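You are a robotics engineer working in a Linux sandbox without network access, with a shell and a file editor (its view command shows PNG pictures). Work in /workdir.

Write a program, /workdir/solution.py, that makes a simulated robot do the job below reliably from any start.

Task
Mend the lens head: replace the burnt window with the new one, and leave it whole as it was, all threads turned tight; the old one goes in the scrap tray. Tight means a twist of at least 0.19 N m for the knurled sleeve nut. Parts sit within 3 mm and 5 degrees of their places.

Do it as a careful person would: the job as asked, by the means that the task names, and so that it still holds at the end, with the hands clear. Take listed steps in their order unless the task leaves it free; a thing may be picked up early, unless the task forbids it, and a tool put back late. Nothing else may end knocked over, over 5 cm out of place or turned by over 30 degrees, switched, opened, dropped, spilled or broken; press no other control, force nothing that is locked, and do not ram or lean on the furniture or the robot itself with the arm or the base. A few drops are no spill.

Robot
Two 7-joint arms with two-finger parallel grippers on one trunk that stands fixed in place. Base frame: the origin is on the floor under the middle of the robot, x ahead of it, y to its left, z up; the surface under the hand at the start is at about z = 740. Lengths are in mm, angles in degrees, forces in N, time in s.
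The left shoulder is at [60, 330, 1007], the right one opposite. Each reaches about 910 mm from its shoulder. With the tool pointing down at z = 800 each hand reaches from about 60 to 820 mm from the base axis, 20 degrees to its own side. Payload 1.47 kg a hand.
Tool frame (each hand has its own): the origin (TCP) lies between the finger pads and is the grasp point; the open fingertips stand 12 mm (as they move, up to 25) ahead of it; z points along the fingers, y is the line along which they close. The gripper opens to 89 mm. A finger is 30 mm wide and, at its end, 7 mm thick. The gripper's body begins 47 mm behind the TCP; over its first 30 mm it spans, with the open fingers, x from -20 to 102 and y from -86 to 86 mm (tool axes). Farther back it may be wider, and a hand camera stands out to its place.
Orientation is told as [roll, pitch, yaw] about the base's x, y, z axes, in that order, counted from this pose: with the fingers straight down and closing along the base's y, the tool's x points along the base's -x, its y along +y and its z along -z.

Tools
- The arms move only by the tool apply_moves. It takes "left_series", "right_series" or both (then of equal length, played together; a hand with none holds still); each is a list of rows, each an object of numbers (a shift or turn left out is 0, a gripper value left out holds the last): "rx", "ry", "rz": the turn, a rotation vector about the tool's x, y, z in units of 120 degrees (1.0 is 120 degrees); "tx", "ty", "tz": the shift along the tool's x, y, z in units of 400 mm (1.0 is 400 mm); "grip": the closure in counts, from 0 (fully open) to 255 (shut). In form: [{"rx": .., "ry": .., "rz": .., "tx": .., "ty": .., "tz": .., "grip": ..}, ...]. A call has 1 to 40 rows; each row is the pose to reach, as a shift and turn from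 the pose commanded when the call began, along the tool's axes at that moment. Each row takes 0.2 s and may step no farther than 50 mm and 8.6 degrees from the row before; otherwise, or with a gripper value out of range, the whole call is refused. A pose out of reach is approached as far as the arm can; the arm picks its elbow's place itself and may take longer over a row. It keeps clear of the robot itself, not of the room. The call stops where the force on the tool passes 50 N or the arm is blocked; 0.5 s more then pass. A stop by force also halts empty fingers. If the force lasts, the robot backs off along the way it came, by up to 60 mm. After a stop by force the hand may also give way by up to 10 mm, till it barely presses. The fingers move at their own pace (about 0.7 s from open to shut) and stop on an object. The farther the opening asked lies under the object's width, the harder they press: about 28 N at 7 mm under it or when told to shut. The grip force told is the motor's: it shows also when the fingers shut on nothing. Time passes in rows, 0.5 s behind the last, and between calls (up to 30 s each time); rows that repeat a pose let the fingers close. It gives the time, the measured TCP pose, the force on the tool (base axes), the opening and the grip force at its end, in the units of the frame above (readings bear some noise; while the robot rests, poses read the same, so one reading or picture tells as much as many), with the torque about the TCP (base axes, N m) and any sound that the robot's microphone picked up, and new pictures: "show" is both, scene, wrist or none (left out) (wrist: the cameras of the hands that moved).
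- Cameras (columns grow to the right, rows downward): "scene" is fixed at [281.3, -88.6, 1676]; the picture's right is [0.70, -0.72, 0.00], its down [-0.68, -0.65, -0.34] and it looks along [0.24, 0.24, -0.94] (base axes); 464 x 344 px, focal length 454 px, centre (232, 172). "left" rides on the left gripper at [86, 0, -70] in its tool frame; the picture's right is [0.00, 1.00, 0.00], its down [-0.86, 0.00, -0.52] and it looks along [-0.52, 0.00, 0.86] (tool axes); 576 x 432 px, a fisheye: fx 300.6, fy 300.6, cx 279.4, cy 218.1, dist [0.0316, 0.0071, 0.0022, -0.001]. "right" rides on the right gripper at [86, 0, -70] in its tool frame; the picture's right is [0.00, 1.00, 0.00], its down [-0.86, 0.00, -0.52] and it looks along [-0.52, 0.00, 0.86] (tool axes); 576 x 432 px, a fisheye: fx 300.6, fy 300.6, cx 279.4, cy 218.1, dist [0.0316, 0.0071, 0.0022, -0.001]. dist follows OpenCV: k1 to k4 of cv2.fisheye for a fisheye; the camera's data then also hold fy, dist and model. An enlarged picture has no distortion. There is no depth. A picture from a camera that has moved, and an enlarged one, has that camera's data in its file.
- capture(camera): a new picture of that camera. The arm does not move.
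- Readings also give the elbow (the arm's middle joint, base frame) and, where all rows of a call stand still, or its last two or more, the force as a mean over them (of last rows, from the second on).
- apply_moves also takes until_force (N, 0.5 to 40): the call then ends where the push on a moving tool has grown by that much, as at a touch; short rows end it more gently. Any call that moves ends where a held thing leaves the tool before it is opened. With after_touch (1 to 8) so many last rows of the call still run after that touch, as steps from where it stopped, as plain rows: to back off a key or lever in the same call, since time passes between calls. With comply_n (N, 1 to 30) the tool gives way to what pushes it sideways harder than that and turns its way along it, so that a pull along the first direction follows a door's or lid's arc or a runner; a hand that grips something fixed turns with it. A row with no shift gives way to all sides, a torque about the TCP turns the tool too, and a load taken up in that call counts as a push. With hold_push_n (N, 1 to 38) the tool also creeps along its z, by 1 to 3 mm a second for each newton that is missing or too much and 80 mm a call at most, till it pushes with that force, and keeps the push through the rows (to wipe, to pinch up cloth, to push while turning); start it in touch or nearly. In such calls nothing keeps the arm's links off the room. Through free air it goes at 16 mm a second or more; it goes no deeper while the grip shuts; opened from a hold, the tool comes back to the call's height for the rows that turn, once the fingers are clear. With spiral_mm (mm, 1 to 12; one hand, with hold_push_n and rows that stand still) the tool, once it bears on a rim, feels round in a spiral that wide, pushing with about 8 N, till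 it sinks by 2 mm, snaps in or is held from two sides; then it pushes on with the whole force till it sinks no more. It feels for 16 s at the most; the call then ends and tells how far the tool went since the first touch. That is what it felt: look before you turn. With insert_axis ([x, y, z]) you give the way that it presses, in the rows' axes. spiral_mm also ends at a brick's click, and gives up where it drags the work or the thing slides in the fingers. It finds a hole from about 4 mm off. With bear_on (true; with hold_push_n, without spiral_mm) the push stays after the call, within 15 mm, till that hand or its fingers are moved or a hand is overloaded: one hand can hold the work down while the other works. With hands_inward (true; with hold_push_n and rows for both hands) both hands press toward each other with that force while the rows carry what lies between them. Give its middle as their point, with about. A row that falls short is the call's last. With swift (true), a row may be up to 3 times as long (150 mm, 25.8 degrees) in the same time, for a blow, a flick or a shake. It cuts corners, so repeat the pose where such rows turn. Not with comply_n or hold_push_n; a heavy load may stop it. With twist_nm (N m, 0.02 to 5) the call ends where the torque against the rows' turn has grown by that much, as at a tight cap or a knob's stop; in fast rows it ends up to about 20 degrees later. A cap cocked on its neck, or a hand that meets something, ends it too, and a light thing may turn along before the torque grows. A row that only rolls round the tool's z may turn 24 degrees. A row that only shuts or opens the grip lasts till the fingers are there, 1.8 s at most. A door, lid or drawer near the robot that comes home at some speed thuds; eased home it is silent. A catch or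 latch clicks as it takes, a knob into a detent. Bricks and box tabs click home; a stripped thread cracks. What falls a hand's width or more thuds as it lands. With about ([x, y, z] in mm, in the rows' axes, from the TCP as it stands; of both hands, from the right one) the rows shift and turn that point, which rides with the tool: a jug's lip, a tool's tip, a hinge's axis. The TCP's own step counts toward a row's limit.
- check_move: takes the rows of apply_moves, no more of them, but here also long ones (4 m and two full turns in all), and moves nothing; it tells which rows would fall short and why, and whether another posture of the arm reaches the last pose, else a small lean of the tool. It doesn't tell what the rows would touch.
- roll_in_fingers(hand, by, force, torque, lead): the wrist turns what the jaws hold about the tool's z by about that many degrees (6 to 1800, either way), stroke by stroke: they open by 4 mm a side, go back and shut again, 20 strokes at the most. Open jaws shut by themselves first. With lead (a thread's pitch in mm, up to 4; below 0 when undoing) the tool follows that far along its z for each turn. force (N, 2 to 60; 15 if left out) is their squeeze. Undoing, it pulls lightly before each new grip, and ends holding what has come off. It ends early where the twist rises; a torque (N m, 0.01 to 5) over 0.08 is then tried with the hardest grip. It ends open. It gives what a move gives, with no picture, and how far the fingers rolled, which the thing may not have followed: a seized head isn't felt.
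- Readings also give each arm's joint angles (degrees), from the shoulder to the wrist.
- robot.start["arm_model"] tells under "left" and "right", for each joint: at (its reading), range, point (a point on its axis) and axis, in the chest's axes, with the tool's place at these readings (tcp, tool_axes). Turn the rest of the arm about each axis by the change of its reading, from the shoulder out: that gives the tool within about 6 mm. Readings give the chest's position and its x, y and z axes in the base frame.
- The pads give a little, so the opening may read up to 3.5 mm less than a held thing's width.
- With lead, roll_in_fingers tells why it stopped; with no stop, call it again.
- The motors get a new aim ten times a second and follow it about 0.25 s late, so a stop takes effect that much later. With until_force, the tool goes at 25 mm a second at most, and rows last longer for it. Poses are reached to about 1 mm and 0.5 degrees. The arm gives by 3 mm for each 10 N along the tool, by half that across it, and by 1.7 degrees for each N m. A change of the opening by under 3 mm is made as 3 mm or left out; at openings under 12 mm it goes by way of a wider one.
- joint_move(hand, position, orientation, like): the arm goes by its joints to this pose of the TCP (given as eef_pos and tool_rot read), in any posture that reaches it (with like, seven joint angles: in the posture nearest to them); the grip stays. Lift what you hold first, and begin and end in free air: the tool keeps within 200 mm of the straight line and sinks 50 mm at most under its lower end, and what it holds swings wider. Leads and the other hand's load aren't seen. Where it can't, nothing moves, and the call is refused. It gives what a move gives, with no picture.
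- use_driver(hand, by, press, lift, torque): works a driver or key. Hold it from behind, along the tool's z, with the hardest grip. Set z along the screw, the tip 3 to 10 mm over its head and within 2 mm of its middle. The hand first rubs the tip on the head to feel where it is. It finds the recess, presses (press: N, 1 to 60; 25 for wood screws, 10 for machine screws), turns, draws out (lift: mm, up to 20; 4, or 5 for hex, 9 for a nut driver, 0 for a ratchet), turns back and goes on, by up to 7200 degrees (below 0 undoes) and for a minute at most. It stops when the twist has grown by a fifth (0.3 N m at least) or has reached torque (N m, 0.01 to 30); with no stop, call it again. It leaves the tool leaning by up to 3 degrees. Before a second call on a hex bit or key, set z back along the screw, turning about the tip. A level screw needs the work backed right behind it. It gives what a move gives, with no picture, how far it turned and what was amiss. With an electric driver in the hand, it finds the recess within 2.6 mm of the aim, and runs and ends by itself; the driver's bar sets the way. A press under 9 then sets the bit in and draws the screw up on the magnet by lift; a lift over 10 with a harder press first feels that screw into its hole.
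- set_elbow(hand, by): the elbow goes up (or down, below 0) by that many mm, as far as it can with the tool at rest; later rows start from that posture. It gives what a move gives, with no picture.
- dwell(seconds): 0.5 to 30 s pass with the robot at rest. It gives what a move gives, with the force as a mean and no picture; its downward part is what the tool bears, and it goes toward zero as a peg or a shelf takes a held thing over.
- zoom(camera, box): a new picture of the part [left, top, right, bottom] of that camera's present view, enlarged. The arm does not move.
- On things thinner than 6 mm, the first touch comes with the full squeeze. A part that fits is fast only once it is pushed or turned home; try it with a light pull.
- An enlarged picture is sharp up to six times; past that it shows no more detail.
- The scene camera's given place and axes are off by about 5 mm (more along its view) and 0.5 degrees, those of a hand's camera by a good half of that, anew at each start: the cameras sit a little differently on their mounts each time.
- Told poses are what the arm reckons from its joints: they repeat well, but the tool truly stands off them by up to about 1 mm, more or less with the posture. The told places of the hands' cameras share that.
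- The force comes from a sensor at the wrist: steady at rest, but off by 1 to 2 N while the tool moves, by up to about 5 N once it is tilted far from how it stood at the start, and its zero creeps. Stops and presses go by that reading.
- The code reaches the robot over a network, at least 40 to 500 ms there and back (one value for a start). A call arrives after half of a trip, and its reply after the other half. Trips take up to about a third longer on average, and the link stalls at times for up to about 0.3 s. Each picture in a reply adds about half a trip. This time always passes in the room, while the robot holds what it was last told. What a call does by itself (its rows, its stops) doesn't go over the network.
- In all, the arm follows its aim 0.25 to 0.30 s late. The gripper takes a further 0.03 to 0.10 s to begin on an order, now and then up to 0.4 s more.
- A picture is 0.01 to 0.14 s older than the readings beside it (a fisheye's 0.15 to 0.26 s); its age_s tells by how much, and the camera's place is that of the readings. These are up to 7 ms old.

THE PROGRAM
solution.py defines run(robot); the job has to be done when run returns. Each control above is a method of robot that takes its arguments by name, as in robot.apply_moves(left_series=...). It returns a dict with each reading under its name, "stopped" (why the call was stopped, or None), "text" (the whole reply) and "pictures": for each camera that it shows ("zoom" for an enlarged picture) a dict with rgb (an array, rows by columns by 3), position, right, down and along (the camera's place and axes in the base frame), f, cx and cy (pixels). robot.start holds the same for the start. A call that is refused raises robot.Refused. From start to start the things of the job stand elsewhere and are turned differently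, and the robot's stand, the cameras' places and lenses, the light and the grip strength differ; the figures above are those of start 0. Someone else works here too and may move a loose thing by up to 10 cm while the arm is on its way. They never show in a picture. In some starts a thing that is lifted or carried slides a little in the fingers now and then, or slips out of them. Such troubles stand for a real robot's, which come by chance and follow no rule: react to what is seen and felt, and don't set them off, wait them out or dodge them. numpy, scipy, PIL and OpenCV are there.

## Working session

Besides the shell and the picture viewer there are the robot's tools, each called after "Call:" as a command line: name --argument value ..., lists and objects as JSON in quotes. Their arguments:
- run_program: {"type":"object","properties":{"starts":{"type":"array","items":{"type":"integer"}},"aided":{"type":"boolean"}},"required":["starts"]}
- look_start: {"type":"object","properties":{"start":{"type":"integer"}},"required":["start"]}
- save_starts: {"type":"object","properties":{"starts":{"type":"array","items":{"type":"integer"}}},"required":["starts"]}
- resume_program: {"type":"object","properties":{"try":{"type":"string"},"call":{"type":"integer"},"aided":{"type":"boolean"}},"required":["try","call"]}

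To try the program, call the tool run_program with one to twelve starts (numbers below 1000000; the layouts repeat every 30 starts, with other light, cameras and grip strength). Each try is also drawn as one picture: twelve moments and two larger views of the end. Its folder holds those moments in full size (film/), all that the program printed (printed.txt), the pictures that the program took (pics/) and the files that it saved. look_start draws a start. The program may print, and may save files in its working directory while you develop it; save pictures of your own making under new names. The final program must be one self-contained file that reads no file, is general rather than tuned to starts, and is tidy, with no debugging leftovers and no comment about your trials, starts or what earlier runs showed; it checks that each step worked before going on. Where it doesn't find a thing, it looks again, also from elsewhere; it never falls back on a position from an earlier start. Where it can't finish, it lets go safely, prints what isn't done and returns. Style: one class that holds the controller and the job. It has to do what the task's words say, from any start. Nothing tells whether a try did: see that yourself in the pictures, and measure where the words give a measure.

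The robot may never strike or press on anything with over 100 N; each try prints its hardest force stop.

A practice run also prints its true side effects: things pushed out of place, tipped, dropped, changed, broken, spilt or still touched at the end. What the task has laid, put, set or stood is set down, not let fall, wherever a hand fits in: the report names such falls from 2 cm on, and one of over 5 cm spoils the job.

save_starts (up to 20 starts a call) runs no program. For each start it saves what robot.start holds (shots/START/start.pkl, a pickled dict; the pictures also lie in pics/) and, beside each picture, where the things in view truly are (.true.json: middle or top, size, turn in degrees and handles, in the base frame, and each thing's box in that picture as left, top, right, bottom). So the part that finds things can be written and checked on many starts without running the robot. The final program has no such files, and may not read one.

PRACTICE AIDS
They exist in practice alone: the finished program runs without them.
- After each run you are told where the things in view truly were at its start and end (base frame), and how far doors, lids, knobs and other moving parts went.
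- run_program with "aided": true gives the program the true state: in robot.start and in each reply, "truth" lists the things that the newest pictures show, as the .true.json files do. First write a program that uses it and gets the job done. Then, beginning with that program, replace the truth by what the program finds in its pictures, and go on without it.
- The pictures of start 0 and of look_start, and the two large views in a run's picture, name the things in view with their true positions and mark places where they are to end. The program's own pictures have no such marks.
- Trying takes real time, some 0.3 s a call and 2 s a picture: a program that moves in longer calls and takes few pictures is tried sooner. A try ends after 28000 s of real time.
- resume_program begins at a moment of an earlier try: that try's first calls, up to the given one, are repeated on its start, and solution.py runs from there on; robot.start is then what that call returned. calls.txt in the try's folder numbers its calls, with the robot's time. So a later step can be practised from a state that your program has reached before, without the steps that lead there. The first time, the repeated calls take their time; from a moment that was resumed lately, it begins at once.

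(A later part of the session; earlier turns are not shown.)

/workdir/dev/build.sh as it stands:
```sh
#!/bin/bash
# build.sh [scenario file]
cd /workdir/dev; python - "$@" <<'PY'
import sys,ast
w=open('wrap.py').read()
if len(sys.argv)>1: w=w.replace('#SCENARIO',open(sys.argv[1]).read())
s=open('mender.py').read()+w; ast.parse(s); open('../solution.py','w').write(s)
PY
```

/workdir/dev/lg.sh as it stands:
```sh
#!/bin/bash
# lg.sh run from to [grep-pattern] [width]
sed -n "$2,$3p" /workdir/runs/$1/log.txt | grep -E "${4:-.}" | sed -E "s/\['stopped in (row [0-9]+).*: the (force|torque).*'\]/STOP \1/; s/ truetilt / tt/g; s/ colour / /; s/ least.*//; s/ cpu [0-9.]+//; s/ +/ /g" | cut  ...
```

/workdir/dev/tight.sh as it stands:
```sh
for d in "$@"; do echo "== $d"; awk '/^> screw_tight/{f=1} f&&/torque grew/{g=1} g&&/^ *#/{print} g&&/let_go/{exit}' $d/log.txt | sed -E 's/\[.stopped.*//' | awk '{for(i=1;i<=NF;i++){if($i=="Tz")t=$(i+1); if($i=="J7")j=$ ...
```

```bash
cd /workdir; cp dev/mender.py solution.py; n=$(grep -n "> screw_tight" runs/044_start211/log.txt | tail -1 | cut -d: -f1); sh dev/lg.sh 044_start211 $((n+30)) $((n+70)) "#" 170 | tail -20; echo; n=$(grep -n "PRINT" runs/045_start241/log.txt | head -1 | cut -d: -f1); sh dev/lg.sh 045_start241 $((n-26)) $((n+14)) . 200; sh dev/tight.sh runs/045_* | paste - - | cut -c1-150
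```

```text
 #270 489.5 r 14 [466.9, 30.3, 853.1] [0.2, 0.0, -4.4] F [0.8, -0.2, 0.5] Tz -0.02 gap 64.7 J7 -132.3 el 1260 
 #271 491.3 r 1 g255 [467.1, 29.8, 852.8] [0.1, 0.0, -4.6] F [0.8, -0.3, 0.2] Tz -0.01 gap 53.5 J7 -132.1 el 1260 
 #272 498.2 r 39 [466.6, 30.1, 851.6] [0.1, -0.1, 131.5] F [0.4, 0.2, 0.1] Tz -0.22 gap 53.5 J7 79.3 el 1255 STOP row 30 
 #273 499.4 r 2 [466.6, 30.1, 851.6] [0.1, -0.1, 130.5] F [1.0, 0.0, 0.2] Tz 0.2 gap 53.5 J7 80.3 el 1255 
 #274 500.7 r 2 [466.6, 30.2, 851.6] [0.1, -0.1, 128.3] F [0.8, -0.1, 0.5] Tz 0.21 gap 53.5 J7 82.4 el 1255 
 #275 502.1 r 2 [466.6, 30.2, 851.6] [0.1, -0.1, 126.3] F [0.8, -0.1, 0.2] Tz 0.25 gap 53.5 J7 84.2 el 1255 
 #276 503.4 r 2 [466.6, 30.2, 851.6] [0.1, -0.1, 124.4] F [0.9, 0.2, 0.1] Tz 0.26 gap 53.5 J7 86.1 el 1253 
 #277 504.7 r 2 [466.7, 30.0, 851.6] [0.1, -0.1, 122.5] F [0.9, -0.9, 0.2] Tz 0.27 gap 53.1 J7 87.9 el 1253 
 #278 506.0 r 2 [466.6, 30.2, 851.6] [0.1, -0.1, 120.2] F [0.4, 0.1, 0.0] Tz 0.17 gap 53.1 J7 90.0 el 1254 
 #279 507.3 r 2 [466.4, 30.6, 851.7] [0.1, -0.2, 118.2] F [-0.1, 1.1, 0.4] Tz 0.11 gap 52.8 J7 91.9 el 1253 
 #280 508.6 r 2 [466.6, 30.2, 851.8] [0.1, -0.2, 116.3] F [-0.2, 0.5, 0.7] Tz 0.08 gap 52.5 J7 93.6 el 1253 
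 #281 509.9 r 2 [466.6, 30.2, 851.8] [0.1, -0.2, 114.5] F [0.9, -0.3, -0.2] Tz 0.32 gap 52.5 J7 95.3 el 1253 
 #282 511.2 r 1 g61 [466.6, 30.2, 851.7] [0.1, -0.2, 114.0] F [0.5, 0.0, 0.1] Tz -0.01 gap 67.7 J7 95.8 el 1253 
 #283 513.1 r 5 [466.1, 30.4, 911.8] [0.1, -0.2, 114.0] F [0.8, 0.2, -0.1] Tz -0.02 gap 67.7 J7 98.6 el 1268 
 #284 514.4 r 2 [466.7, 29.6, 932.9] [0.0, -0.2, 114.0] F [0.5, 0.1, -0.5] Tz -0.02 gap 67.7 J7 99.3 el 1271 
 #285 517.3 r 10 [466.6, 30.8, 932.9] [0.1, -0.1, -45.1] F [0.6, 0.1, 0.2] Tz -0.01 gap 67.7 J7 -94.8 el 1275 
 #286 518.6 r 2 [466.3, 28.0, 946.6] [-0.2, 0.4, -44.7] F [0.3, -0.2, 0.1] Tz -0.01 gap 67.7 J7 -95.7 el 1277 
 #289 523.0 r 2 [466.6, 28.5, 951.5] [-0.2, 0.4, -44.7] F [0.7, -0.1, -0.2] Tz -0.01 gap 67.7 J7 -95.6 el 1277 
 #290 524.1 r 1 g54 [466.7, 28.2, 951.7] [-0.2, 0.4, -44.7] F [0.8, 0.0, 0.0] Tz -0.01 gap 71.0 J7 -95.6 el 1277 
 #291 527.4 r 12 [327.1, -378.8, 1062.0] [0.1, -0.4, -50.2] F [0.2, -0.3, -0.2] Tz -0.02 gap 71.0 J7 -117.4 el 1237 

 #45 70.9 r 14 [466.3, 29.6, 857.3] [0.1, 0.0, 12.3] F [0.3, -0.9, 0.5] Tz 0.04 gap 52.5 J7 -150.7 el 1262 nut [467 30 844] t0
 #46 71.8 r 1 g68 [465.8, 30.0, 857.2] [0.1, 0.0, 12.3] F [-0.3, 0.1, 0.0] Tz -0.01 gap 64.8 J7 -150.6 el 1262 
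 #47 75.2 r 14 [465.9, 29.3, 856.7] [0.2, 0.2, 71.5] F [0.1, 0.0, 0.2] Tz 0.0 gap 64.8 J7 132.9 el 1247 
 #48 76.7 r 1 g255 [466.4, 29.4, 857.2] [0.1, 0.1, 71.4] F [2.2, -0.7, 0.1] Tz 0.02 gap 52.2 J7 133.1 el 1247 
 #49 80.1 r 14 [465.9, 29.7, 858.0] [0.1, 0.1, 11.8] F [0.7, 0.0, 0.5] Tz 0.0 gap 52.2 J7 -150.2 el 1263 
 #50 81.1 r 1 g68 [465.6, 29.8, 857.9] [0.1, 0.1, 11.8] F [0.2, 0.2, 0.4] Tz 0.0 gap 64.8 J7 -150.2 el 1263 
 #51 84.5 r 14 [465.9, 29.9, 858.2] [0.1, 0.1, 71.3] F [-0.1, 0.2, 0.1] Tz 0.0 gap 64.8 J7 133.1 el 1246 
 #52 86.0 r 1 g255 [466.5, 29.7, 858.7] [0.0, 0.1, 71.2] F [2.3, -0.6, 0.3] Tz 0.03 gap 52.2 J7 133.1 el 1246 
 #53 89.3 r 14 [465.9, 29.8, 859.5] [0.0, 0.1, 11.3] F [0.9, -0.1, 0.1] Tz 0.01 gap 52.2 J7 -149.5 el 1263 nut [466 30 846] t0
 > draw_off (right, <nut [465.9 29.8 820.6] tilt 0.4 hd -85 m 0.83 err [-0.1 -0.4 -0.4] tt0>, 77.0)
 #54 95.3 r 27 [465.7, 30.0, 936.3] [0.0, 0.1, 11.2] F [-0.4, 0.0, -1.1] Tz 0.01 gap 52.2 J7 -149.3 el 1276 nut [466 30 923] t0
 < draw_off = True
 > park (right)
 < reaches (right, [354.1 30.2 790.7], R(yaw -30 pitch 0.0)) = True
 < free_place (right, 0) = ([354. 30. 751.6], R(yaw -30 pitch 0.0))
 #56 96.6 r 3 [465.7, 29.7, 966.7] [0.0, 0.1, 11.2] F [-0.2, 0.0, -1.0] Tz 0.01 gap 52.2 J7 -149.3 el 1278 nut [466 30 953] t0
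 #57 98.6 r 7 [354.4, 30.1, 967.5] [0.0, 0.1, -29.6] F [-0.1, 0.3, -0.8] Tz -0.01 gap 52.2 J7 -99.8 el 1300 nut [355 30 954] t0
 #58 100.8 r 8 [353.9, 28.9, 824.1] [-0.1, 0.1, -30.1] F [-0.1, 0.2, -1.2] Tz -0.01 gap 52.2 J7 -98.0 el 1284 nut [354 29 811] t0
 > check_load (right)
 recognise view11 <nut [354.3 26.6 785.1] tilt 0.2 hd -104 m 0.67 err [ 0.3 -2.5 0.1] tt0> True
 recognise view12 <nut [354.4 26.6 785.1] tilt 0.2 hd -105 m 0.67 err [ 0.3 -2.5 -0.9] tt0> True
 load [-1.6 -1.7 39. ] [ 0. -0.3]
 > set_down (right, [354. 30. 751.6], R(yaw -30 pitch 0.0))
 #61 103.2 r 2 [354.0, 33.3, 823.5] [-0.1, 0.1, -30.1] F [-0.3, -0.1, -0.9] Tz -0.01 gap 52.2 J7 -97.6 el 1283 nut [354 33 811] t0
 #62 105.0 r 7 [354.0, 32.5, 808.0] [0.0, 0.1, -30.1] F [-0.2, -0.6, 0.6] Tz -0.01 gap 52.2 J7 -97.3 el 1278 STOP row 6 nut [354 33 777] t0
 #63 106.1 r 3 [352.4, 32.4, 840.6] [-0.1, 0.1, -30.1] F [-0.4, 0.1, -1.0] Tz 0.0 gap 52.2 J7 -97.7 el 1287 nut [353 32 810] t0
PRINT Taking stock again: something is in the way where the part was to go
> empty_hand ()
 < reaches (right, [354.8 -30.7 790.7], R(yaw -60 pitch 0.0)) = True
 < free_place (right, 0) = ([354. -33. 751.6], R(yaw -60 pitch 0.0))
 > set_down (right, [354. -33. 751.6], R(yaw -60 pitch 0.0))
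 #66 109.8 r 7 [352.2, 32.6, 966.8] [-0.1, 0.1, -30.1] F [-0.1, 0.4, -1.0] Tz 0.01 gap 52.2 J7 -98.9 el 1300 nut [352 33 936] t0
 #67 111.4 r 5 [354.9, -30.6, 966.2] [0.3, -0.3, -60.0] F [0.0, 0.3, -0.9] Tz 0.02 gap 52.2 J7 -75.1 el 1305 nut [355 -31 936] t0
 #68 113.4 r 7 [354.2, -30.5, 840.7] [-0.1, 0.1, -59.9] F [-0.1, 0.2, -1.0] Tz 0.01 gap 52.2 J7 -74.5 el 1298 nut [354 -30 810] t0
 #69 115.3 r 7 [354.8, -30.7, 812.9] [-0.1, 0.1, -60.0] F [0.0, 0.2, -0.6] Tz 0.0 gap 52.2 J7 -74.0 el 1293 nut [355 -31 782] t0
 #70 116.9 r 25 [355.1, -30.5, 807.8] [0.0, 0.1, -60.0] F [-0.3, -0.1, 0.3] Tz 0.0 gap 52.2 J7 -73.8 el 1292 STOP row 5 nut [355 -31 777] t0
 > let_go (right)
 #71 117.9 r 1 g62 [355.2, -30.5, 807.8] [0.0, 0.1, -60.0] F [-0.3, 0.1, 0.3] Tz 0.0 gap 67.7 J7 -73.8 el 1292 
 #72 119.7 r 6 [354.9, -31.0, 873.6] [0.0, 0.1, -60.0] F [-0.1, 0.1, 0.3] Tz 0.0 gap 67.7 J7 -75.0 el 1302 
> retire (left)
 #73 120.6 l 2 [330.3, 380.3, 1061.8] [0.1, 0.0, 50.1] F [0.0, 0.2, -0.3] Tz 0.01 gap 88.8 J7 -109.6 el 1219 
== runs/045_start222	-0.21@83.1 0.23@84.1 0.26@85.8 0.27@87.8 0.29@89.8 0.32@91.5 
== runs/045_start223	-0.2@79.8 0.25@80.8 0.26@82.7 0.29@84.4 0.32@86.3 
== runs/045_start224	-0.2@79.2 0.21@80.3 0.2@82.4 0.24@84.2 0.27@86.2 0.27@88.2 0.33@90.0 
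== runs/045_start225	-0.21@78.5 0.19@79.7 0.22@81.6 0.22@83.2 0.26@85.3 0.28@87.0 
== runs/045_start226	-0.17@80.1 0.21@81.1 0.24@82.9 0.26@84.9 0.28@86.6 0.31@88.4 
== runs/045_start228	-0.03@80.7 0.26@81.9 0.29@83.9 0.31@85.6 0.32@87.7 
== runs/045_start240	-0.17@84.9 0.2@86.2 0.21@88.2 0.25@89.9 0.27@91.8 0.28@93.6 0.32@95.5 
== runs/045_start241	-0.22@91.4 0.3@92.3 
== runs/045_start242	-0.18@83.5 0.22@84.5 0.23@86.4 0.26@88.0 0.28@89.8 0.32@91.4 
== runs/045_start243	-0.22@87.3 0.23@88.2 0.24@90.1 0.17@92.1 0.12@94.0 0.17@95.8 0.27@97.1 0.31@98.9 
== runs/045_start244	-0.2@83.4 0.25@84.4 0.24@86.2 0.26@88.1 0.31@89.8 
== runs/045_start245	-0.07@76.5 0.3@78.1 
```

```bash
cd /workdir; dev/build.sh
```

```text
(no output)
```

Call:
run_program --starts '[246,247,248,249,250,251,252,253,254,255,256,257]' --aided true

```text
start 246: the program ran to its end; ended at 498 s after 326 calls; force stops 0; side effects: none; picture: runs/046_start246/film.png
truly, at the start (base frame, mm): new window middle [641.0, -246.0, 761.0], turned 45.0 degrees; copper nozzle middle [567.0, -20.0, 868.0], turned -90.0 degrees; knurled sleeve nut middle [567.0, -20.0, 840.0], turned -90.0 degrees; scrap tray top [577.0, 225.0, 756.0], turned -90.0 degrees; scrap tray middle [577.0, 225.0, 766.0], turned -90.0 degrees; lens head middle [567.0, -20.0, 791.0], turned -90.0 degrees; teal kit board middle [532.0, -20.0, 746.0], turned -90.0 degrees
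truly, at the end (base frame, mm): copper nozzle middle [567.0, -19.0, 868.0], turned 7.0 degrees; knurled sleeve nut middle [567.0, -20.0, 840.0], turned -49.0 degrees; burnt window middle [577.0, 224.0, 765.0], turned -90.0 degrees; scrap tray top [577.0, 225.0, 756.0], turned -90.0 degrees; scrap tray middle [577.0, 225.0, 766.0], turned -90.0 degrees
Taking stock again: the right hand was stopped: stopped in row 5 (right hand): the held thing left the tool; t
Taking stock again: the right hand was stopped: stopped in row 5 (right hand): the held thing left the tool; t
The lens head is mended.

start 247: the program ran to its end; ended at 421 s after 259 calls; force stops 0; side effects: none; picture: runs/046_start247/film.png
truly, at the start (base frame, mm): new window middle [530.0, -222.0, 761.0], turned -99.0 degrees; copper nozzle middle [517.0, -120.0, 868.0], turned -90.0 degrees; knurled sleeve nut middle [517.0, -120.0, 840.0], turned -90.0 degrees; scrap tray top [527.0, 125.0, 756.0], turned -90.0 degrees; scrap tray middle [527.0, 125.0, 766.0], turned -90.0 degrees; lens head middle [517.0, -120.0, 791.0], turned -90.0 degrees; teal kit board middle [482.0, -120.0, 746.0], turned -90.0 degrees; lens head leaflet middle [794.0, -64.0, 873.0], turned -105.0 degrees
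truly, at the end (base frame, mm): copper nozzle middle [518.0, -120.0, 868.0], turned -108.0 degrees; knurled sleeve nut middle [517.0, -120.0, 840.0], turned -38.0 degrees; burnt window middle [528.0, 124.0, 765.0], turned -88.0 degrees; scrap tray top [527.0, 125.0, 756.0], turned -90.0 degrees; lens head middle [517.0, -120.0, 791.0], turned -90.0 degrees; teal kit board middle [482.0, -120.0, 746.0], turned -90.0 degrees; scrap tray middle [527.0, 125.0, 766.0], turned -90.0 degrees
Taking stock again: the sleeve nut is not where it was
The lens head is mended.

start 248: the program ran to its end; ended at 435 s after 286 calls; force stops 0; side effects: none; picture: runs/046_start248/film.png
truly, at the start (base frame, mm): new window middle [468.0, -295.0, 761.0], turned 48.0 degrees; copper nozzle middle [517.0, -70.0, 868.0], turned -90.0 degrees; knurled sleeve nut middle [517.0, -70.0, 840.0], turned -90.0 degrees; scrap tray top [527.0, 175.0, 756.0], turned -90.0 degrees; lens head middle [517.0, -70.0, 791.0], turned -90.0 degrees; teal kit board middle [482.0, -70.0, 746.0], turned -90.0 degrees; scrap tray middle [527.0, 175.0, 766.0], turned -90.0 degrees
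truly, at the end (base frame, mm): copper nozzle middle [515.0, -71.0, 868.0], turned -109.0 degrees; knurled sleeve nut middle [516.0, -71.0, 840.0], turned -52.0 degrees; burnt window middle [528.0, 173.0, 765.0], turned -90.0 degrees; scrap tray top [527.0, 175.0, 756.0], turned -90.0 degrees; scrap tray middle [527.0, 175.0, 766.0], turned -90.0 degrees
Taking stock again: the sleeve nut is not where it was
The lens head is mended.

start 249: the program ran to its end; ended at 421 s after 238 calls; force stops 0; side effects: none; picture: runs/046_start249/film.png
truly, at the start (base frame, mm): new window middle [508.0, -240.0, 761.0], turned -125.0 degrees; copper nozzle middle [567.0, -20.0, 868.0], turned -90.0 degrees; knurled sleeve nut middle [567.0, -20.0, 840.0], turned -90.0 degrees; scrap tray top [577.0, 225.0, 756.0], turned -90.0 degrees; scrap tray middle [577.0, 225.0, 766.0], turned -90.0 degrees; lens head middle [567.0, -20.0, 791.0], turned -90.0 degrees; teal kit board middle [532.0, -20.0, 746.0], turned -90.0 degrees
truly, at the end (base frame, mm): copper nozzle middle [567.0, -20.0, 868.0], turned -90.0 degrees; knurled sleeve nut middle [567.0, -20.0, 840.0], turned -38.0 degrees; burnt window middle [579.0, 224.0, 765.0], turned -50.0 degrees; scrap tray top [577.0, 225.0, 756.0], turned -90.0 degrees; scrap tray middle [577.0, 225.0, 766.0], turned -90.0 degrees
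The lens head is mended.

start 250: the program ran to its end; ended at 423 s after 236 calls; force stops 0; side effects: none; picture: runs/046_start250/film.png
truly, at the start (base frame, mm): new window middle [493.0, -86.0, 761.0], turned 121.0 degrees; copper nozzle middle [517.0, 80.0, 868.0], turned -90.0 degrees; knurled sleeve nut middle [517.0, 80.0, 840.0], turned -90.0 degrees; scrap tray top [527.0, 325.0, 756.0], turned -90.0 degrees; lens head middle [517.0, 80.0, 791.0], turned -90.0 degrees; teal kit board middle [482.0, 80.0, 746.0], turned -90.0 degrees; scrap tray middle [527.0, 325.0, 766.0], turned -90.0 degrees; lens head leaflet middle [777.0, 21.0, 873.0], turned -87.0 degrees
truly, at the end (base frame, mm): copper nozzle middle [518.0, 80.0, 868.0], turned -89.0 degrees; knurled sleeve nut middle [518.0, 81.0, 840.0], turned -69.0 degrees; burnt window middle [529.0, 325.0, 765.0], turned -90.0 degrees; scrap tray top [527.0, 325.0, 756.0], turned -90.0 degrees; scrap tray middle [527.0, 325.0, 766.0], turned -90.0 degrees
The lens head is mended.

start 251: the program ran to its end; ended at 399 s after 230 calls; force stops 0; side effects: none; picture: runs/046_start251/film.png
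truly, at the start (base frame, mm): new window middle [487.0, -205.0, 761.0], turned 18.0 degrees; copper nozzle middle [517.0, -70.0, 868.0], turned -90.0 degrees; knurled sleeve nut middle [517.0, -70.0, 840.0], turned -90.0 degrees; scrap tray top [527.0, 175.0, 756.0], turned -90.0 degrees; scrap tray middle [527.0, 175.0, 766.0], turned -90.0 degrees; lens head middle [517.0, -70.0, 791.0], turned -90.0 degrees; teal kit board middle [482.0, -70.0, 746.0], turned -90.0 degrees
truly, at the end (base frame, mm): copper nozzle middle [517.0, -70.0, 868.0], turned -90.0 degrees; knurled sleeve nut middle [517.0, -70.0, 840.0], turned -39.0 degrees; burnt window middle [527.0, 174.0, 765.0], turned -90.0 degrees; scrap tray top [527.0, 175.0, 756.0], turned -90.0 degrees; scrap tray middle [527.0, 175.0, 766.0], turned -90.0 degrees
The lens head is mended.

start 252: the program ran to its end; ended at 364 s after 241 calls; force stops 0; side effects: none; picture: runs/046_start252/film.png
truly, at the start (base frame, mm): new window middle [506.0, -263.0, 761.0], turned -161.0 degrees; copper nozzle middle [567.0, -20.0, 868.0], turned -90.0 degrees; knurled sleeve nut middle [567.0, -20.0, 840.0], turned -90.0 degrees; scrap tray top [577.0, 225.0, 756.0], turned -90.0 degrees; scrap tray middle [577.0, 225.0, 766.0], turned -90.0 degrees; lens head middle [567.0, -20.0, 791.0], turned -90.0 degrees; teal kit board middle [532.0, -20.0, 746.0], turned -90.0 degrees
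truly, at the end (base frame, mm): copper nozzle middle [567.0, -20.0, 868.0], turned -90.0 degrees; knurled sleeve nut middle [567.0, -20.0, 840.0], turned -37.0 degrees; burnt window middle [578.0, 224.0, 765.0], turned -90.0 degrees; scrap tray top [577.0, 225.0, 756.0], turned -90.0 degrees; scrap tray middle [577.0, 225.0, 766.0], turned -90.0 degrees
The lens head is mended.

start 253: the program ran to its end; ended at 416 s after 229 calls; force stops 0; side effects: none; picture: runs/046_start253/film.png
truly, at the start (base frame, mm): new window middle [435.0, -159.0, 761.0], turned -77.0 degrees; copper nozzle middle [517.0, -20.0, 868.0], turned -90.0 degrees; knurled sleeve nut middle [517.0, -20.0, 840.0], turned -90.0 degrees; scrap tray top [527.0, 225.0, 756.0], turned -90.0 degrees; scrap tray middle [527.0, 225.0, 766.0], turned -90.0 degrees; lens head middle [517.0, -20.0, 791.0], turned -90.0 degrees; teal kit board middle [482.0, -20.0, 746.0], turned -90.0 degrees; lens head leaflet middle [766.0, 3.0, 873.0], turned -97.0 degrees
truly, at the end (base frame, mm): copper nozzle middle [517.0, -20.0, 868.0], turned -70.0 degrees; knurled sleeve nut middle [517.0, -20.0, 840.0], turned -51.0 degrees; burnt window middle [527.0, 225.0, 765.0], turned -90.0 degrees; scrap tray top [527.0, 225.0, 756.0], turned -90.0 degrees; scrap tray middle [527.0, 225.0, 766.0], turned -90.0 degrees
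The lens head is mended.

start 254: the program ran to its end; ended at 399 s after 231 calls; force stops 0; side effects: none; picture: runs/046_start254/film.png
truly, at the start (base frame, mm): new window middle [412.0, -381.0, 761.0], turned -46.0 degrees; copper nozzle middle [467.0, -120.0, 868.0], turned -90.0 degrees; knurled sleeve nut middle [467.0, -120.0, 840.0], turned -90.0 degrees; scrap tray top [477.0, 125.0, 756.0], turned -90.0 degrees; scrap tray middle [477.0, 125.0, 766.0], turned -90.0 degrees; lens head middle [467.0, -120.0, 791.0], turned -90.0 degrees; teal kit board middle [432.0, -120.0, 746.0], turned -90.0 degrees; lens head leaflet middle [754.0, -105.0, 873.0], turned -84.0 degrees
truly, at the end (base frame, mm): air ring middle [467.0, -120.0, 847.0], turned -109.0 degrees; copper nozzle middle [467.0, -120.0, 868.0], turned -109.0 degrees; knurled sleeve nut middle [467.0, -120.0, 840.0], turned -51.0 degrees; burnt window middle [477.0, 123.0, 765.0], turned -100.0 degrees; scrap tray top [477.0, 125.0, 756.0], turned -90.0 degrees; lens head middle [467.0, -120.0, 791.0], turned -90.0 degrees; scrap tray middle [477.0, 125.0, 766.0], turned -90.0 degrees; teal kit board middle [432.0, -120.0, 746.0], turned -90.0 degrees
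The lens head is mended.

start 255: the program ran to its end; ended at 397 s after 229 calls; force stops 0; side effects: none; picture: runs/046_start255/film.png
truly, at the start (base frame, mm): new window middle [491.0, -226.0, 761.0], turned 12.0 degrees; copper nozzle middle [517.0, -20.0, 868.0], turned -90.0 degrees; knurled sleeve nut middle [517.0, -20.0, 840.0], turned -90.0 degrees; scrap tray top [527.0, 225.0, 756.0], turned -90.0 degrees; lens head middle [517.0, -20.0, 791.0], turned -90.0 degrees; teal kit board middle [482.0, -20.0, 746.0], turned -90.0 degrees; scrap tray middle [527.0, 225.0, 766.0], turned -90.0 degrees
truly, at the end (base frame, mm): copper nozzle middle [517.0, -20.0, 868.0], turned -89.0 degrees; knurled sleeve nut middle [517.0, -20.0, 840.0], turned -37.0 degrees; burnt window middle [528.0, 224.0, 765.0], turned -90.0 degrees; scrap tray top [527.0, 225.0, 756.0], turned -90.0 degrees; scrap tray middle [527.0, 225.0, 766.0], turned -90.0 degrees
The lens head is mended.

start 256: the program ran to its end; ended at 401 s after 240 calls; force stops 0; side effects: none; picture: runs/046_start256/film.png
truly, at the start (base frame, mm): new window middle [522.0, -188.0, 761.0], turned -96.0 degrees; copper nozzle middle [517.0, -70.0, 868.0], turned -90.0 degrees; knurled sleeve nut middle [517.0, -70.0, 840.0], turned -90.0 degrees; scrap tray top [527.0, 175.0, 756.0], turned -90.0 degrees; scrap tray middle [527.0, 175.0, 766.0], turned -90.0 degrees; lens head middle [517.0, -70.0, 791.0], turned -90.0 degrees; teal kit board middle [482.0, -70.0, 746.0], turned -90.0 degrees
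truly, at the end (base frame, mm): copper nozzle middle [517.0, -71.0, 868.0], turned -110.0 degrees; knurled sleeve nut middle [517.0, -70.0, 840.0], turned -45.0 degrees; burnt window middle [529.0, 173.0, 765.0], turned -100.0 degrees; scrap tray top [527.0, 175.0, 756.0], turned -90.0 degrees; scrap tray middle [527.0, 175.0, 766.0], turned -90.0 degrees
The lens head is mended.

start 257: the program ran to its end; ended at 434 s after 267 calls; force stops 0; side effects: none; picture: runs/046_start257/film.png
truly, at the start (base frame, mm): new window middle [449.0, -155.0, 761.0], turned 99.0 degrees; copper nozzle middle [467.0, 80.0, 868.0], turned -90.0 degrees; knurled sleeve nut middle [467.0, 80.0, 840.0], turned -90.0 degrees; scrap tray top [477.0, 325.0, 756.0], turned -90.0 degrees; scrap tray middle [477.0, 325.0, 766.0], turned -90.0 degrees; lens head middle [467.0, 80.0, 791.0], turned -90.0 degrees; teal kit board middle [432.0, 80.0, 746.0], turned -90.0 degrees; lens head leaflet middle [709.0, 66.0, 873.0], turned -96.0 degrees
truly, at the end (base frame, mm): copper nozzle middle [465.0, 76.0, 868.0], turned -85.0 degrees; knurled sleeve nut middle [465.0, 76.0, 840.0], turned 112.0 degrees; burnt window middle [478.0, 325.0, 765.0], turned -88.0 degrees; scrap tray top [477.0, 325.0, 756.0], turned -90.0 degrees; scrap tray middle [477.0, 325.0, 766.0], turned -90.0 degrees; blue t-shirt middle [643.0, -421.0, 786.0], its own corners (two of the hem, then the upper outer ends) [[686.0, -323.0, 742.0], [667.0, -355.0, 741.0], [603.0, -324.0, 771.0], [617.0, -325.0, 744.0]], the middle of its top edge [622.0, -480.0, 819.0], 12% lying open; lens head middle [465.0, 76.0, 791.0], turned -89.0 degrees; teal kit board middle [432.0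, 80.0, 746.0], turned -90.0 degrees
Taking stock again: the right hand was stopped: stopped in row 17 (right hand): the held thing left the tool; 
The lens head is mended.
```

```bash
cd /workdir; cp dev/mender.py solution.py; grep -n "head \[" runs/046_start257/log.txt | grep "#" | cut -c1-60; n=$(grep -n "head \[" runs/046_start257/log.txt | grep "#" | head -1 | cut -d: -f1); sh dev/lg.sh 046_start257 $((n-24)) $((n+8)) . 260; sh dev/tight.sh runs/046_* | paste - - | awk '{print $2, $NF}' | paste -s
```

```text
417:    #219 344.9 r 2  [463.9, 77.0, 858.6] [-0.3, -0.2, -6
 < behold = <nut [353.6 47.7 752.1] tilt 0.5 hd 34 m 0.79 err [-0.2 -0.2 0.1] tt0>
 > behold (right, <nut [353.6 47.7 752.1] tilt 0.5 hd 34 m 0.79 err [-0.2 -0.2 0.1] tt0>, ())
 recognise view44 <nut [353.6 47.7 751.6] tilt 0.5 hd 35 m 0.78 err [-0.2 -0.2 -0.4] tt0> True
 < behold = <nut [353.6 47.7 752.1] tilt 0.5 hd 35 m 0.78 err [-0.2 -0.2 0.1] tt0>
 < line_up = (grasp(yaw -30 pitch 0->0 end False depth 12 open 70 cost 6), <nut [353.6 47.7 752.1] tilt 0.5 hd 35 m 0.78 err [-0.2 -0.2 0.1] tt0>)
 > close_in (right, <nut [353.6 47.7 752.1] tilt 0.5 hd 35 m 0.78 err [-0.2 -0.2 0.1] tt0>, grasp(yaw -30 pitch 0->0 end False depth 12 open 70 cost 6))
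 #207 307.4 r 14 [353.9, 48.3, 789.9] [-0.3, 0.0, -29.8] F [-0.1, 0.7, 0.3] Tz -0.01 gap 70.5 J7 -88.9 el 1266 
 #208 309.0 r 1 g255 [353.8, 48.2, 790.0] [-0.3, 0.0, -29.8] F [-0.1, 0.5, 0.4] Tz 0.0 gap 51.9 J7 -88.9 el 1266 
 > draw_off (right, <nut [353.6 47.7 752.1] tilt 0.5 hd 35 m 0.78 err [-0.2 -0.2 0.1] tt0>)
 #209 310.4 r 4 [354.2, 48.3, 798.4] [-0.3, 0.0, -29.8] F [0.1, 0.5, -1.2] Tz -0.01 gap 51.9 J7 -89.4 el 1268 nut [355 48 786] t0
 < draw_off = True
 < pick = grasp(yaw -30 pitch 0->0 end False depth 12 open 70 cost 6)
 > lower_onto_head (right)
 #210 312.9 r 9 [354.4, 47.9, 966.0] [-0.3, 0.0, -29.8] F [0.5, 0.2, -1.0] Tz -0.01 gap 51.9 J7 -97.2 el 1298 nut [355 48 954] t0
 #211 314.9 r 7 [466.4, 80.1, 966.4] [0.0, 0.0, -59.8] F [0.3, 0.7, -1.1] Tz -0.01 gap 51.9 J7 -69.5 el 1259 nut [467 80 954] t0
 #212 316.1 r 3 [466.6, 79.0, 935.4] [0.0, 0.1, -60.3] F [-0.1, 0.6, -1.3] Tz -0.01 gap 51.9 J7 -68.7 el 1257 nut [467 79 923] t0
 > check_load (right)
 recognise view45 <nut [467.2 78.8 897.4] tilt 0.3 hd -23 m 0.67 err [ 0.3 -0.2 0.4] tt0> True
 recognise view46 <nut [467.2 78.8 897.6] tilt 0.3 hd -16 m 0.68 err [ 0.3 -0.3 -0.4] tt0> True
 load [-0.5 0.4 38. ] [-0.1 0.2]
 recognise view47 <body+neck+new+ring+nozzle [465.6 78. 751.6] tilt 1.1 hd 60 m 0.85 err [-1.1 -0.5 -0.4] tt0> True
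 #216 320.0 r 2 [464.6, 78.9, 929.1] [0.0, 0.1, -59.8] F [0.2, 0.4, -1.1] Tz -0.01 gap 51.9 J7 -69.0 el 1257 nut [465 78 916] t0
 #217 321.0 r 2 [465.3, 77.5, 927.9] [0.0, 0.1, -60.3] F [0.2, 0.1, -1.0] Tz -0.01 gap 51.9 J7 -68.6 el 1256 
 #218 324.8 r 31 [465.8, 78.3, 895.2] [0.0, 0.0, -60.3] F [0.2, 0.5, -1.4] Tz -0.01 gap 51.9 J7 -67.9 el 1250 STOP row 16 ring [467 78 847] t0; nozzle [466 78 868] t0; nut [466 78 883] t0
 #219 344.9 r 2 [463.9, 77.0, 858.6] [-0.3, -0.2, -60.7] F [3.2, 3.3, 6.4] Tz -0.05 gap 51.9 J7 -66.3 el 1243 ['the right tool went since the first touch: [-2.2, -2.4, -0.5]'] new [465 76 834] t0; ring [464 76 847] t0; nozzle [464 76 868] t0; nut [464 77 846] 
 < lower_onto_head = True
 > let_go (right)
 #220 346.8 r 1 g62 [463.9, 77.0, 858.5] [-0.3, -0.2, -60.8] F [0.7, 0.7, 0.1] Tz -0.01 gap 67.6 J7 -66.3 el 1242 
 #221 348.6 r 6 [462.7, 74.4, 918.5] [-0.3, -0.2, -60.8] F [0.4, 0.3, 0.2] Tz -0.01 gap 67.6 J7 -67.7 el 1257 
 > inspect (right)
 #222 349.7 r 2 [465.6, 78.1, 947.3] [0.2, -0.3, -60.1] F [0.9, 0.6, -0.4] Tz -0.01 gap 67.6 J7 -68.6 el 1259 
 recognise view48 <body [464. 76.1 753. ] tilt 0.0 hd -22 m 0.91 err [ 0. -0.9 1. ] tt0> True
 recognise view48 <nut [464.2 76.1 821.1] tilt 0.3 hd -4 m 0.87 err [ 0.3 -0.9 0.1] tt0> True
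runs/046_start246 0.31@93.0	runs/046_start247 0.3@92.2	runs/046_start248 0.3@93.5	runs/046_start249 0.3@85.8	runs/046_start250 0.3@83.3	runs/046_start251 0.32@84.8	runs/046_start252 0.29@82.2	runs/046_start253 0.32@89.8	runs/046_start254 0.31@91.3	runs/046_start255 0.3@86.4	runs/046_start256 0.3@92.7	runs/046_start257 0.29@94.5
```

```bash
cd /workdir; cp dev/mender.py solution.py; wc -l solution.py; awk 'length>120' solution.py | wc -l; grep -nE "truth|open\(|pickle|import " solution.py; python -m pyflakes solution.py 2>&1 | head -3
```

```text
1454 solution.py
0
6:from types import SimpleNamespace as Record
8:import cv2
9:import numpy as np
10:from scipy.spatial.transform import Rotation
python3.13: No module named pyflakes
```

Call:
run_program --starts '[20,21,22,23,24,25,26,27,28,29]'

```text
start 20: the program ran to its end; ended at 381 s after 243 calls; force stops 0; side effects: none; picture: runs/047_start20/film.png
truly, at the start (base frame, mm): new window middle [440.0, -355.0, 761.0], turned -38.0 degrees; copper nozzle middle [417.0, -70.0, 868.0], turned -90.0 degrees; knurled sleeve nut middle [417.0, -70.0, 840.0], turned -90.0 degrees; scrap tray top [427.0, 175.0, 756.0], turned -90.0 degrees; lens head leaflet middle [669.0, -129.0, 873.0], turned -94.0 degrees; scrap tray middle [427.0, 175.0, 766.0], turned -90.0 degrees; blue t-shirt middle [593.0, -571.0, 786.0], its own corners (two of the hem, then the upper outer ends) [[636.0, -473.0, 742.0], [617.0, -505.0, 741.0], [553.0, -474.0, 771.0], [567.0, -475.0, 744.0]], the middle of its top edge [572.0, -630.0, 819.0], 12% lying open; lens head middle [417.0, -70.0, 791.0], turned -90.0 degrees; teal kit board middle [382.0, -70.0, 746.0], turned -90.0 degrees
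truly, at the end (base frame, mm): copper nozzle middle [418.0, -70.0, 868.0], turned -90.0 degrees; knurled sleeve nut middle [417.0, -70.0, 840.0], turned -117.0 degrees; burnt window middle [428.0, 174.0, 765.0], turned -90.0 degrees; scrap tray top [427.0, 175.0, 756.0], turned -90.0 degrees; scrap tray middle [427.0, 175.0, 766.0], turned -90.0 degrees; blue t-shirt middle [593.0, -571.0, 786.0], its own corners (two of the hem, then the upper outer ends) [[636.0, -473.0, 742.0], [617.0, -505.0, 741.0], [553.0, -474.0, 771.0], [567.0, -475.0, 744.0]], the middle of its top edge [572.0, -630.0, 819.0], 12% lying open; lens head middle [417.0, -70.0, 791.0], turned -90.0 degrees; teal kit board middle [382.0, -70.0, 746.0], turned -90.0 degrees
Taking stock again: the sleeve nut is not where it was
The lens head is mended.

start 21: the program ran to its end; ended at 437 s after 275 calls; force stops 0; side effects: none; picture: runs/047_start21/film.png
truly, at the start (base frame, mm): new window middle [575.0, -183.0, 761.0], turned -26.0 degrees; copper nozzle middle [517.0, -20.0, 868.0], turned -90.0 degrees; knurled sleeve nut middle [517.0, -20.0, 840.0], turned -90.0 degrees; scrap tray top [527.0, 225.0, 756.0], turned -90.0 degrees; scrap tray middle [527.0, 225.0, 766.0], turned -90.0 degrees; lens head middle [517.0, -20.0, 791.0], turned -90.0 degrees; teal kit board middle [482.0, -20.0, 746.0], turned -90.0 degrees; lens head leaflet middle [788.0, -71.0, 873.0], turned -103.0 degrees
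truly, at the end (base frame, mm): copper nozzle middle [518.0, -20.0, 868.0], turned -95.0 degrees; knurled sleeve nut middle [517.0, -20.0, 840.0], turned -59.0 degrees; burnt window middle [528.0, 224.0, 765.0], turned -91.0 degrees; scrap tray top [527.0, 225.0, 756.0], turned -90.0 degrees; scrap tray middle [527.0, 225.0, 766.0], turned -90.0 degrees
Taking stock again: the right hand was stopped: stopped in row 4 (right hand): the held thing left the tool; the commanded pose is now the measured one
The lens head is mended.

start 22: the program ran to its end; ended at 362 s after 234 calls; force stops 0; side effects: none; picture: runs/047_start22/film.png
truly, at the start (base frame, mm): new window middle [432.0, -322.0, 761.0], turned 65.0 degrees; copper nozzle middle [417.0, -20.0, 868.0], turned -90.0 degrees; knurled sleeve nut middle [417.0, -20.0, 840.0], turned -90.0 degrees; scrap tray top [427.0, 225.0, 756.0], turned -90.0 degrees; lens head middle [417.0, -20.0, 791.0], turned -90.0 degrees; scrap tray middle [427.0, 225.0, 766.0], turned -90.0 degrees; teal kit board middle [382.0, -20.0, 746.0], turned -90.0 degrees; lens head leaflet middle [681.0, -10.0, 873.0], turned -89.0 degrees
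truly, at the end (base frame, mm): copper nozzle middle [416.0, -20.0, 868.0], turned -90.0 degrees; knurled sleeve nut middle [417.0, -20.0, 840.0], turned -68.0 degrees; burnt window middle [429.0, 224.0, 765.0], turned -90.0 degrees; scrap tray top [427.0, 225.0, 756.0], turned -90.0 degrees; scrap tray middle [427.0, 225.0, 766.0], turned -90.0 degrees; blue t-shirt middle [593.0, -521.0, 786.0], its own corners (two of the hem, then the upper outer ends) [[636.0, -423.0, 742.0], [617.0, -455.0, 741.0], [553.0, -424.0, 771.0], [567.0, -425.0, 744.0]], the middle of its top edge [572.0, -580.0, 819.0], 12% lying open
The lens head is mended.

start 23: the program ran to its end; ended at 350 s after 230 calls; force stops 0; side effects: none; picture: runs/047_start23/film.png
truly, at the start (base frame, mm): new window middle [362.0, -178.0, 761.0], turned -137.0 degrees; copper nozzle middle [417.0, -20.0, 868.0], turned -90.0 degrees; knurled sleeve nut middle [417.0, -20.0, 840.0], turned -90.0 degrees; scrap tray top [427.0, 225.0, 756.0], turned -90.0 degrees; scrap tray middle [427.0, 225.0, 766.0], turned -90.0 degrees; lens head middle [417.0, -20.0, 791.0], turned -90.0 degrees; teal kit board middle [382.0, -20.0, 746.0], turned -90.0 degrees
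truly, at the end (base frame, mm): air ring middle [418.0, -20.0, 847.0], turned -89.0 degrees; copper nozzle middle [418.0, -20.0, 868.0], turned -89.0 degrees; knurled sleeve nut middle [417.0, -20.0, 840.0], turned -69.0 degrees; burnt window middle [428.0, 222.0, 765.0], turned -85.0 degrees; scrap tray top [427.0, 225.0, 756.0], turned -90.0 degrees; scrap tray middle [427.0, 225.0, 766.0], turned -90.0 degrees; blue t-shirt middle [593.0, -521.0, 786.0], its own corners (two of the hem, then the upper outer ends) [[636.0, -423.0, 742.0], [618.0, -455.0, 741.0], [554.0, -424.0, 771.0], [568.0, -425.0, 744.0]], the middle of its top edge [572.0, -579.0, 819.0], 12% lying open
The lens head is mended.

start 24: the program ran to its end; ended at 377 s after 234 calls; force stops 0; side effects: none; picture: runs/047_start24/film.png
truly, at the start (base frame, mm): new window middle [336.0, -146.0, 761.0], turned -147.0 degrees; copper nozzle middle [417.0, -20.0, 868.0], turned -90.0 degrees; knurled sleeve nut middle [417.0, -20.0, 840.0], turned -90.0 degrees; scrap tray top [427.0, 225.0, 756.0], turned -90.0 degrees; scrap tray middle [427.0, 225.0, 766.0], turned -90.0 degrees; lens head middle [417.0, -20.0, 791.0], turned -90.0 degrees; teal kit board middle [382.0, -20.0, 746.0], turned -90.0 degrees; lens head leaflet middle [689.0, 20.0, 873.0], turned -101.0 degrees
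truly, at the end (base frame, mm): air ring middle [418.0, -20.0, 847.0], turned -101.0 degrees; copper nozzle middle [418.0, -20.0, 868.0], turned -101.0 degrees; knurled sleeve nut middle [417.0, -20.0, 840.0], turned -67.0 degrees; burnt window middle [429.0, 224.0, 765.0], turned -90.0 degrees; scrap tray top [427.0, 225.0, 756.0], turned -90.0 degrees; scrap tray middle [427.0, 225.0, 766.0], turned -90.0 degrees; blue t-shirt middle [593.0, -521.0, 786.0], its own corners (two of the hem, then the upper outer ends) [[636.0, -423.0, 742.0], [617.0, -455.0, 741.0], [553.0, -424.0, 771.0], [567.0, -425.0, 744.0]], the middle of its top edge [572.0, -580.0, 819.0], 12% lying open
The lens head is mended.

start 25: the program ran to its end; ended at 385 s after 252 calls; force stops 0; side effects: none; picture: runs/047_start25/film.png
truly, at the start (base frame, mm): new window middle [405.0, -131.0, 761.0], turned 65.0 degrees; copper nozzle middle [467.0, -20.0, 868.0], turned -90.0 degrees; knurled sleeve nut middle [467.0, -20.0, 840.0], turned -90.0 degrees; scrap tray top [477.0, 225.0, 756.0], turned -90.0 degrees; lens head middle [467.0, -20.0, 791.0], turned -90.0 degrees; teal kit board middle [432.0, -20.0, 746.0], turned -90.0 degrees; scrap tray middle [477.0, 225.0, 766.0], turned -90.0 degrees; lens head leaflet middle [722.0, -25.0, 873.0], turned -98.0 degrees
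truly, at the end (base frame, mm): air ring middle [467.0, -20.0, 847.0], turned -108.0 degrees; copper nozzle middle [467.0, -20.0, 868.0], turned -108.0 degrees; knurled sleeve nut middle [467.0, -20.0, 840.0], turned -65.0 degrees; burnt window middle [477.0, 223.0, 765.0], turned -88.0 degrees; scrap tray top [477.0, 225.0, 756.0], turned -90.0 degrees; scrap tray middle [477.0, 225.0, 766.0], turned -90.0 degrees; blue t-shirt middle [643.0, -521.0, 786.0], its own corners (two of the hem, then the upper outer ends) [[686.0, -423.0, 742.0], [668.0, -455.0, 741.0], [604.0, -424.0, 771.0], [618.0, -425.0, 744.0]], the middle of its top edge [622.0, -579.0, 819.0], 12% lying open
Taking stock again: the right hand was stopped: stopped in row 4 (right hand): the held thing left the tool; the commanded pose is now the measured one
The lens head is mended.

start 26: the program ran to its end; ended at 476 s after 239 calls; force stops 0; side effects: none; picture: runs/047_start26/film.png
truly, at the start (base frame, mm): new window middle [545.0, -426.0, 761.0], turned -164.0 degrees; copper nozzle middle [517.0, -120.0, 868.0], turned -90.0 degrees; knurled sleeve nut middle [517.0, -120.0, 840.0], turned -90.0 degrees; scrap tray top [527.0, 125.0, 756.0], turned -90.0 degrees; scrap tray middle [527.0, 125.0, 766.0], turned -90.0 degrees; lens head middle [517.0, -120.0, 791.0], turned -90.0 degrees; teal kit board middle [482.0, -120.0, 746.0], turned -90.0 degrees; lens head leaflet middle [759.0, -182.0, 873.0], turned -92.0 degrees
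truly, at the end (base frame, mm): copper nozzle middle [518.0, -120.0, 868.0], turned -89.0 degrees; knurled sleeve nut middle [517.0, -120.0, 840.0], turned -38.0 degrees; burnt window middle [527.0, 123.0, 765.0], turned -99.0 degrees; scrap tray top [527.0, 125.0, 756.0], turned -90.0 degrees; lens head middle [517.0, -120.0, 791.0], turned -90.0 degrees; teal kit board middle [482.0, -120.0, 746.0], turned -90.0 degrees; scrap tray middle [527.0, 125.0, 766.0], turned -90.0 degrees
The lens head is mended.

start 27: the program ran to its end; ended at 536 s after 253 calls; force stops 0; side effects: none; picture: runs/047_start27/film.png
truly, at the start (base frame, mm): new window middle [499.0, -195.0, 761.0], turned -72.0 degrees; copper nozzle middle [417.0, -20.0, 868.0], turned -90.0 degrees; knurled sleeve nut middle [417.0, -20.0, 840.0], turned -90.0 degrees; scrap tray top [427.0, 225.0, 756.0], turned -90.0 degrees; scrap tray middle [427.0, 225.0, 766.0], turned -90.0 degrees; lens head middle [417.0, -20.0, 791.0], turned -90.0 degrees; lens head leaflet middle [656.0, 20.0, 873.0], turned -94.0 degrees; teal kit board middle [382.0, -20.0, 746.0], turned -90.0 degrees
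truly, at the end (base frame, mm): new window middle [506.0, -195.0, 759.0], turned -77.0 degrees; air ring middle [310.0, 76.0, 761.0], turned -120.0 degrees; copper nozzle middle [310.0, 76.0, 782.0], turned -120.0 degrees; knurled sleeve nut middle [301.0, -24.0, 777.0], turned -76.0 degrees; burnt window middle [428.0, 225.0, 765.0], turned -90.0 degrees; scrap tray top [427.0, 225.0, 756.0], turned -90.0 degrees; scrap tray middle [427.0, 225.0, 766.0], turned -90.0 degrees; blue t-shirt middle [593.0, -521.0, 786.0], its own corners (two of the hem, then the upper outer ends) [[636.0, -423.0, 742.0], [617.0, -455.0, 741.0], [553.0, -424.0, 771.0], [567.0, -425.0, 744.0]], the middle of its top edge [572.0, -580.0, 819.0], 12% lying open
Taking stock again: the right hand was stopped: stopped in row 6 (right hand): the held thing left the tool; the commanded pose is now the measured one
Taking stock again: the new window is not where it was
Taking stock again: the new window is not where it was
Taking stock again: the new window is not where it was
Taking stock again: the new window is not where it was
Not done: the new window is not in the head; the head is not whole; the sleeve nut is not tightened on the new window

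start 28: the program ran to its end; ended at 360 s after 228 calls; force stops 0; side effects: none; picture: runs/047_start28/film.png
truly, at the start (base frame, mm): new window middle [470.0, -138.0, 761.0], turned 79.0 degrees; copper nozzle middle [567.0, -70.0, 868.0], turned -90.0 degrees; knurled sleeve nut middle [567.0, -70.0, 840.0], turned -90.0 degrees; scrap tray top [577.0, 175.0, 756.0], turned -90.0 degrees; lens head middle [567.0, -70.0, 791.0], turned -90.0 degrees; teal kit board middle [532.0, -70.0, 746.0], turned -90.0 degrees; scrap tray middle [577.0, 175.0, 766.0], turned -90.0 degrees
truly, at the end (base frame, mm): copper nozzle middle [567.0, -70.0, 868.0], turned -91.0 degrees; knurled sleeve nut middle [567.0, -70.0, 840.0], turned -40.0 degrees; burnt window middle [578.0, 173.0, 765.0], turned -91.0 degrees; scrap tray top [577.0, 175.0, 756.0], turned -90.0 degrees; scrap tray middle [577.0, 175.0, 766.0], turned -90.0 degrees
The lens head is mended.

start 29: the program ran to its end; ended at 405 s after 227 calls; force stops 0; side effects: none; picture: runs/047_start29/film.png
truly, at the start (base frame, mm): new window middle [464.0, -340.0, 761.0], turned 32.0 degrees; copper nozzle middle [417.0, -70.0, 868.0], turned -90.0 degrees; knurled sleeve nut middle [417.0, -70.0, 840.0], turned -90.0 degrees; scrap tray top [427.0, 175.0, 756.0], turned -90.0 degrees; scrap tray middle [427.0, 175.0, 766.0], turned -90.0 degrees; lens head middle [417.0, -70.0, 791.0], turned -90.0 degrees; teal kit board middle [382.0, -70.0, 746.0], turned -90.0 degrees; lens head leaflet middle [667.0, -60.0, 873.0], turned -77.0 degrees
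truly, at the end (base frame, mm): copper nozzle middle [418.0, -69.0, 868.0], turned -110.0 degrees; knurled sleeve nut middle [417.0, -70.0, 840.0], turned -68.0 degrees; burnt window middle [427.0, 174.0, 765.0], turned -91.0 degrees; scrap tray top [427.0, 175.0, 756.0], turned -90.0 degrees; scrap tray middle [427.0, 175.0, 766.0], turned -90.0 degrees; blue t-shirt middle [594.0, -571.0, 786.0], its own corners (two of the hem, then the upper outer ends) [[636.0, -473.0, 742.0], [618.0, -505.0, 741.0], [554.0, -474.0, 771.0], [568.0, -475.0, 744.0]], the middle of its top edge [572.0, -629.0, 819.0], 12% lying open; lens head middle [417.0, -70.0, 791.0], turned -90.0 degrees; teal kit board middle [382.0, -70.0, 746.0], turned -90.0 degrees
The lens head is mended.
```

View /workdir/runs/047_start27/film.png

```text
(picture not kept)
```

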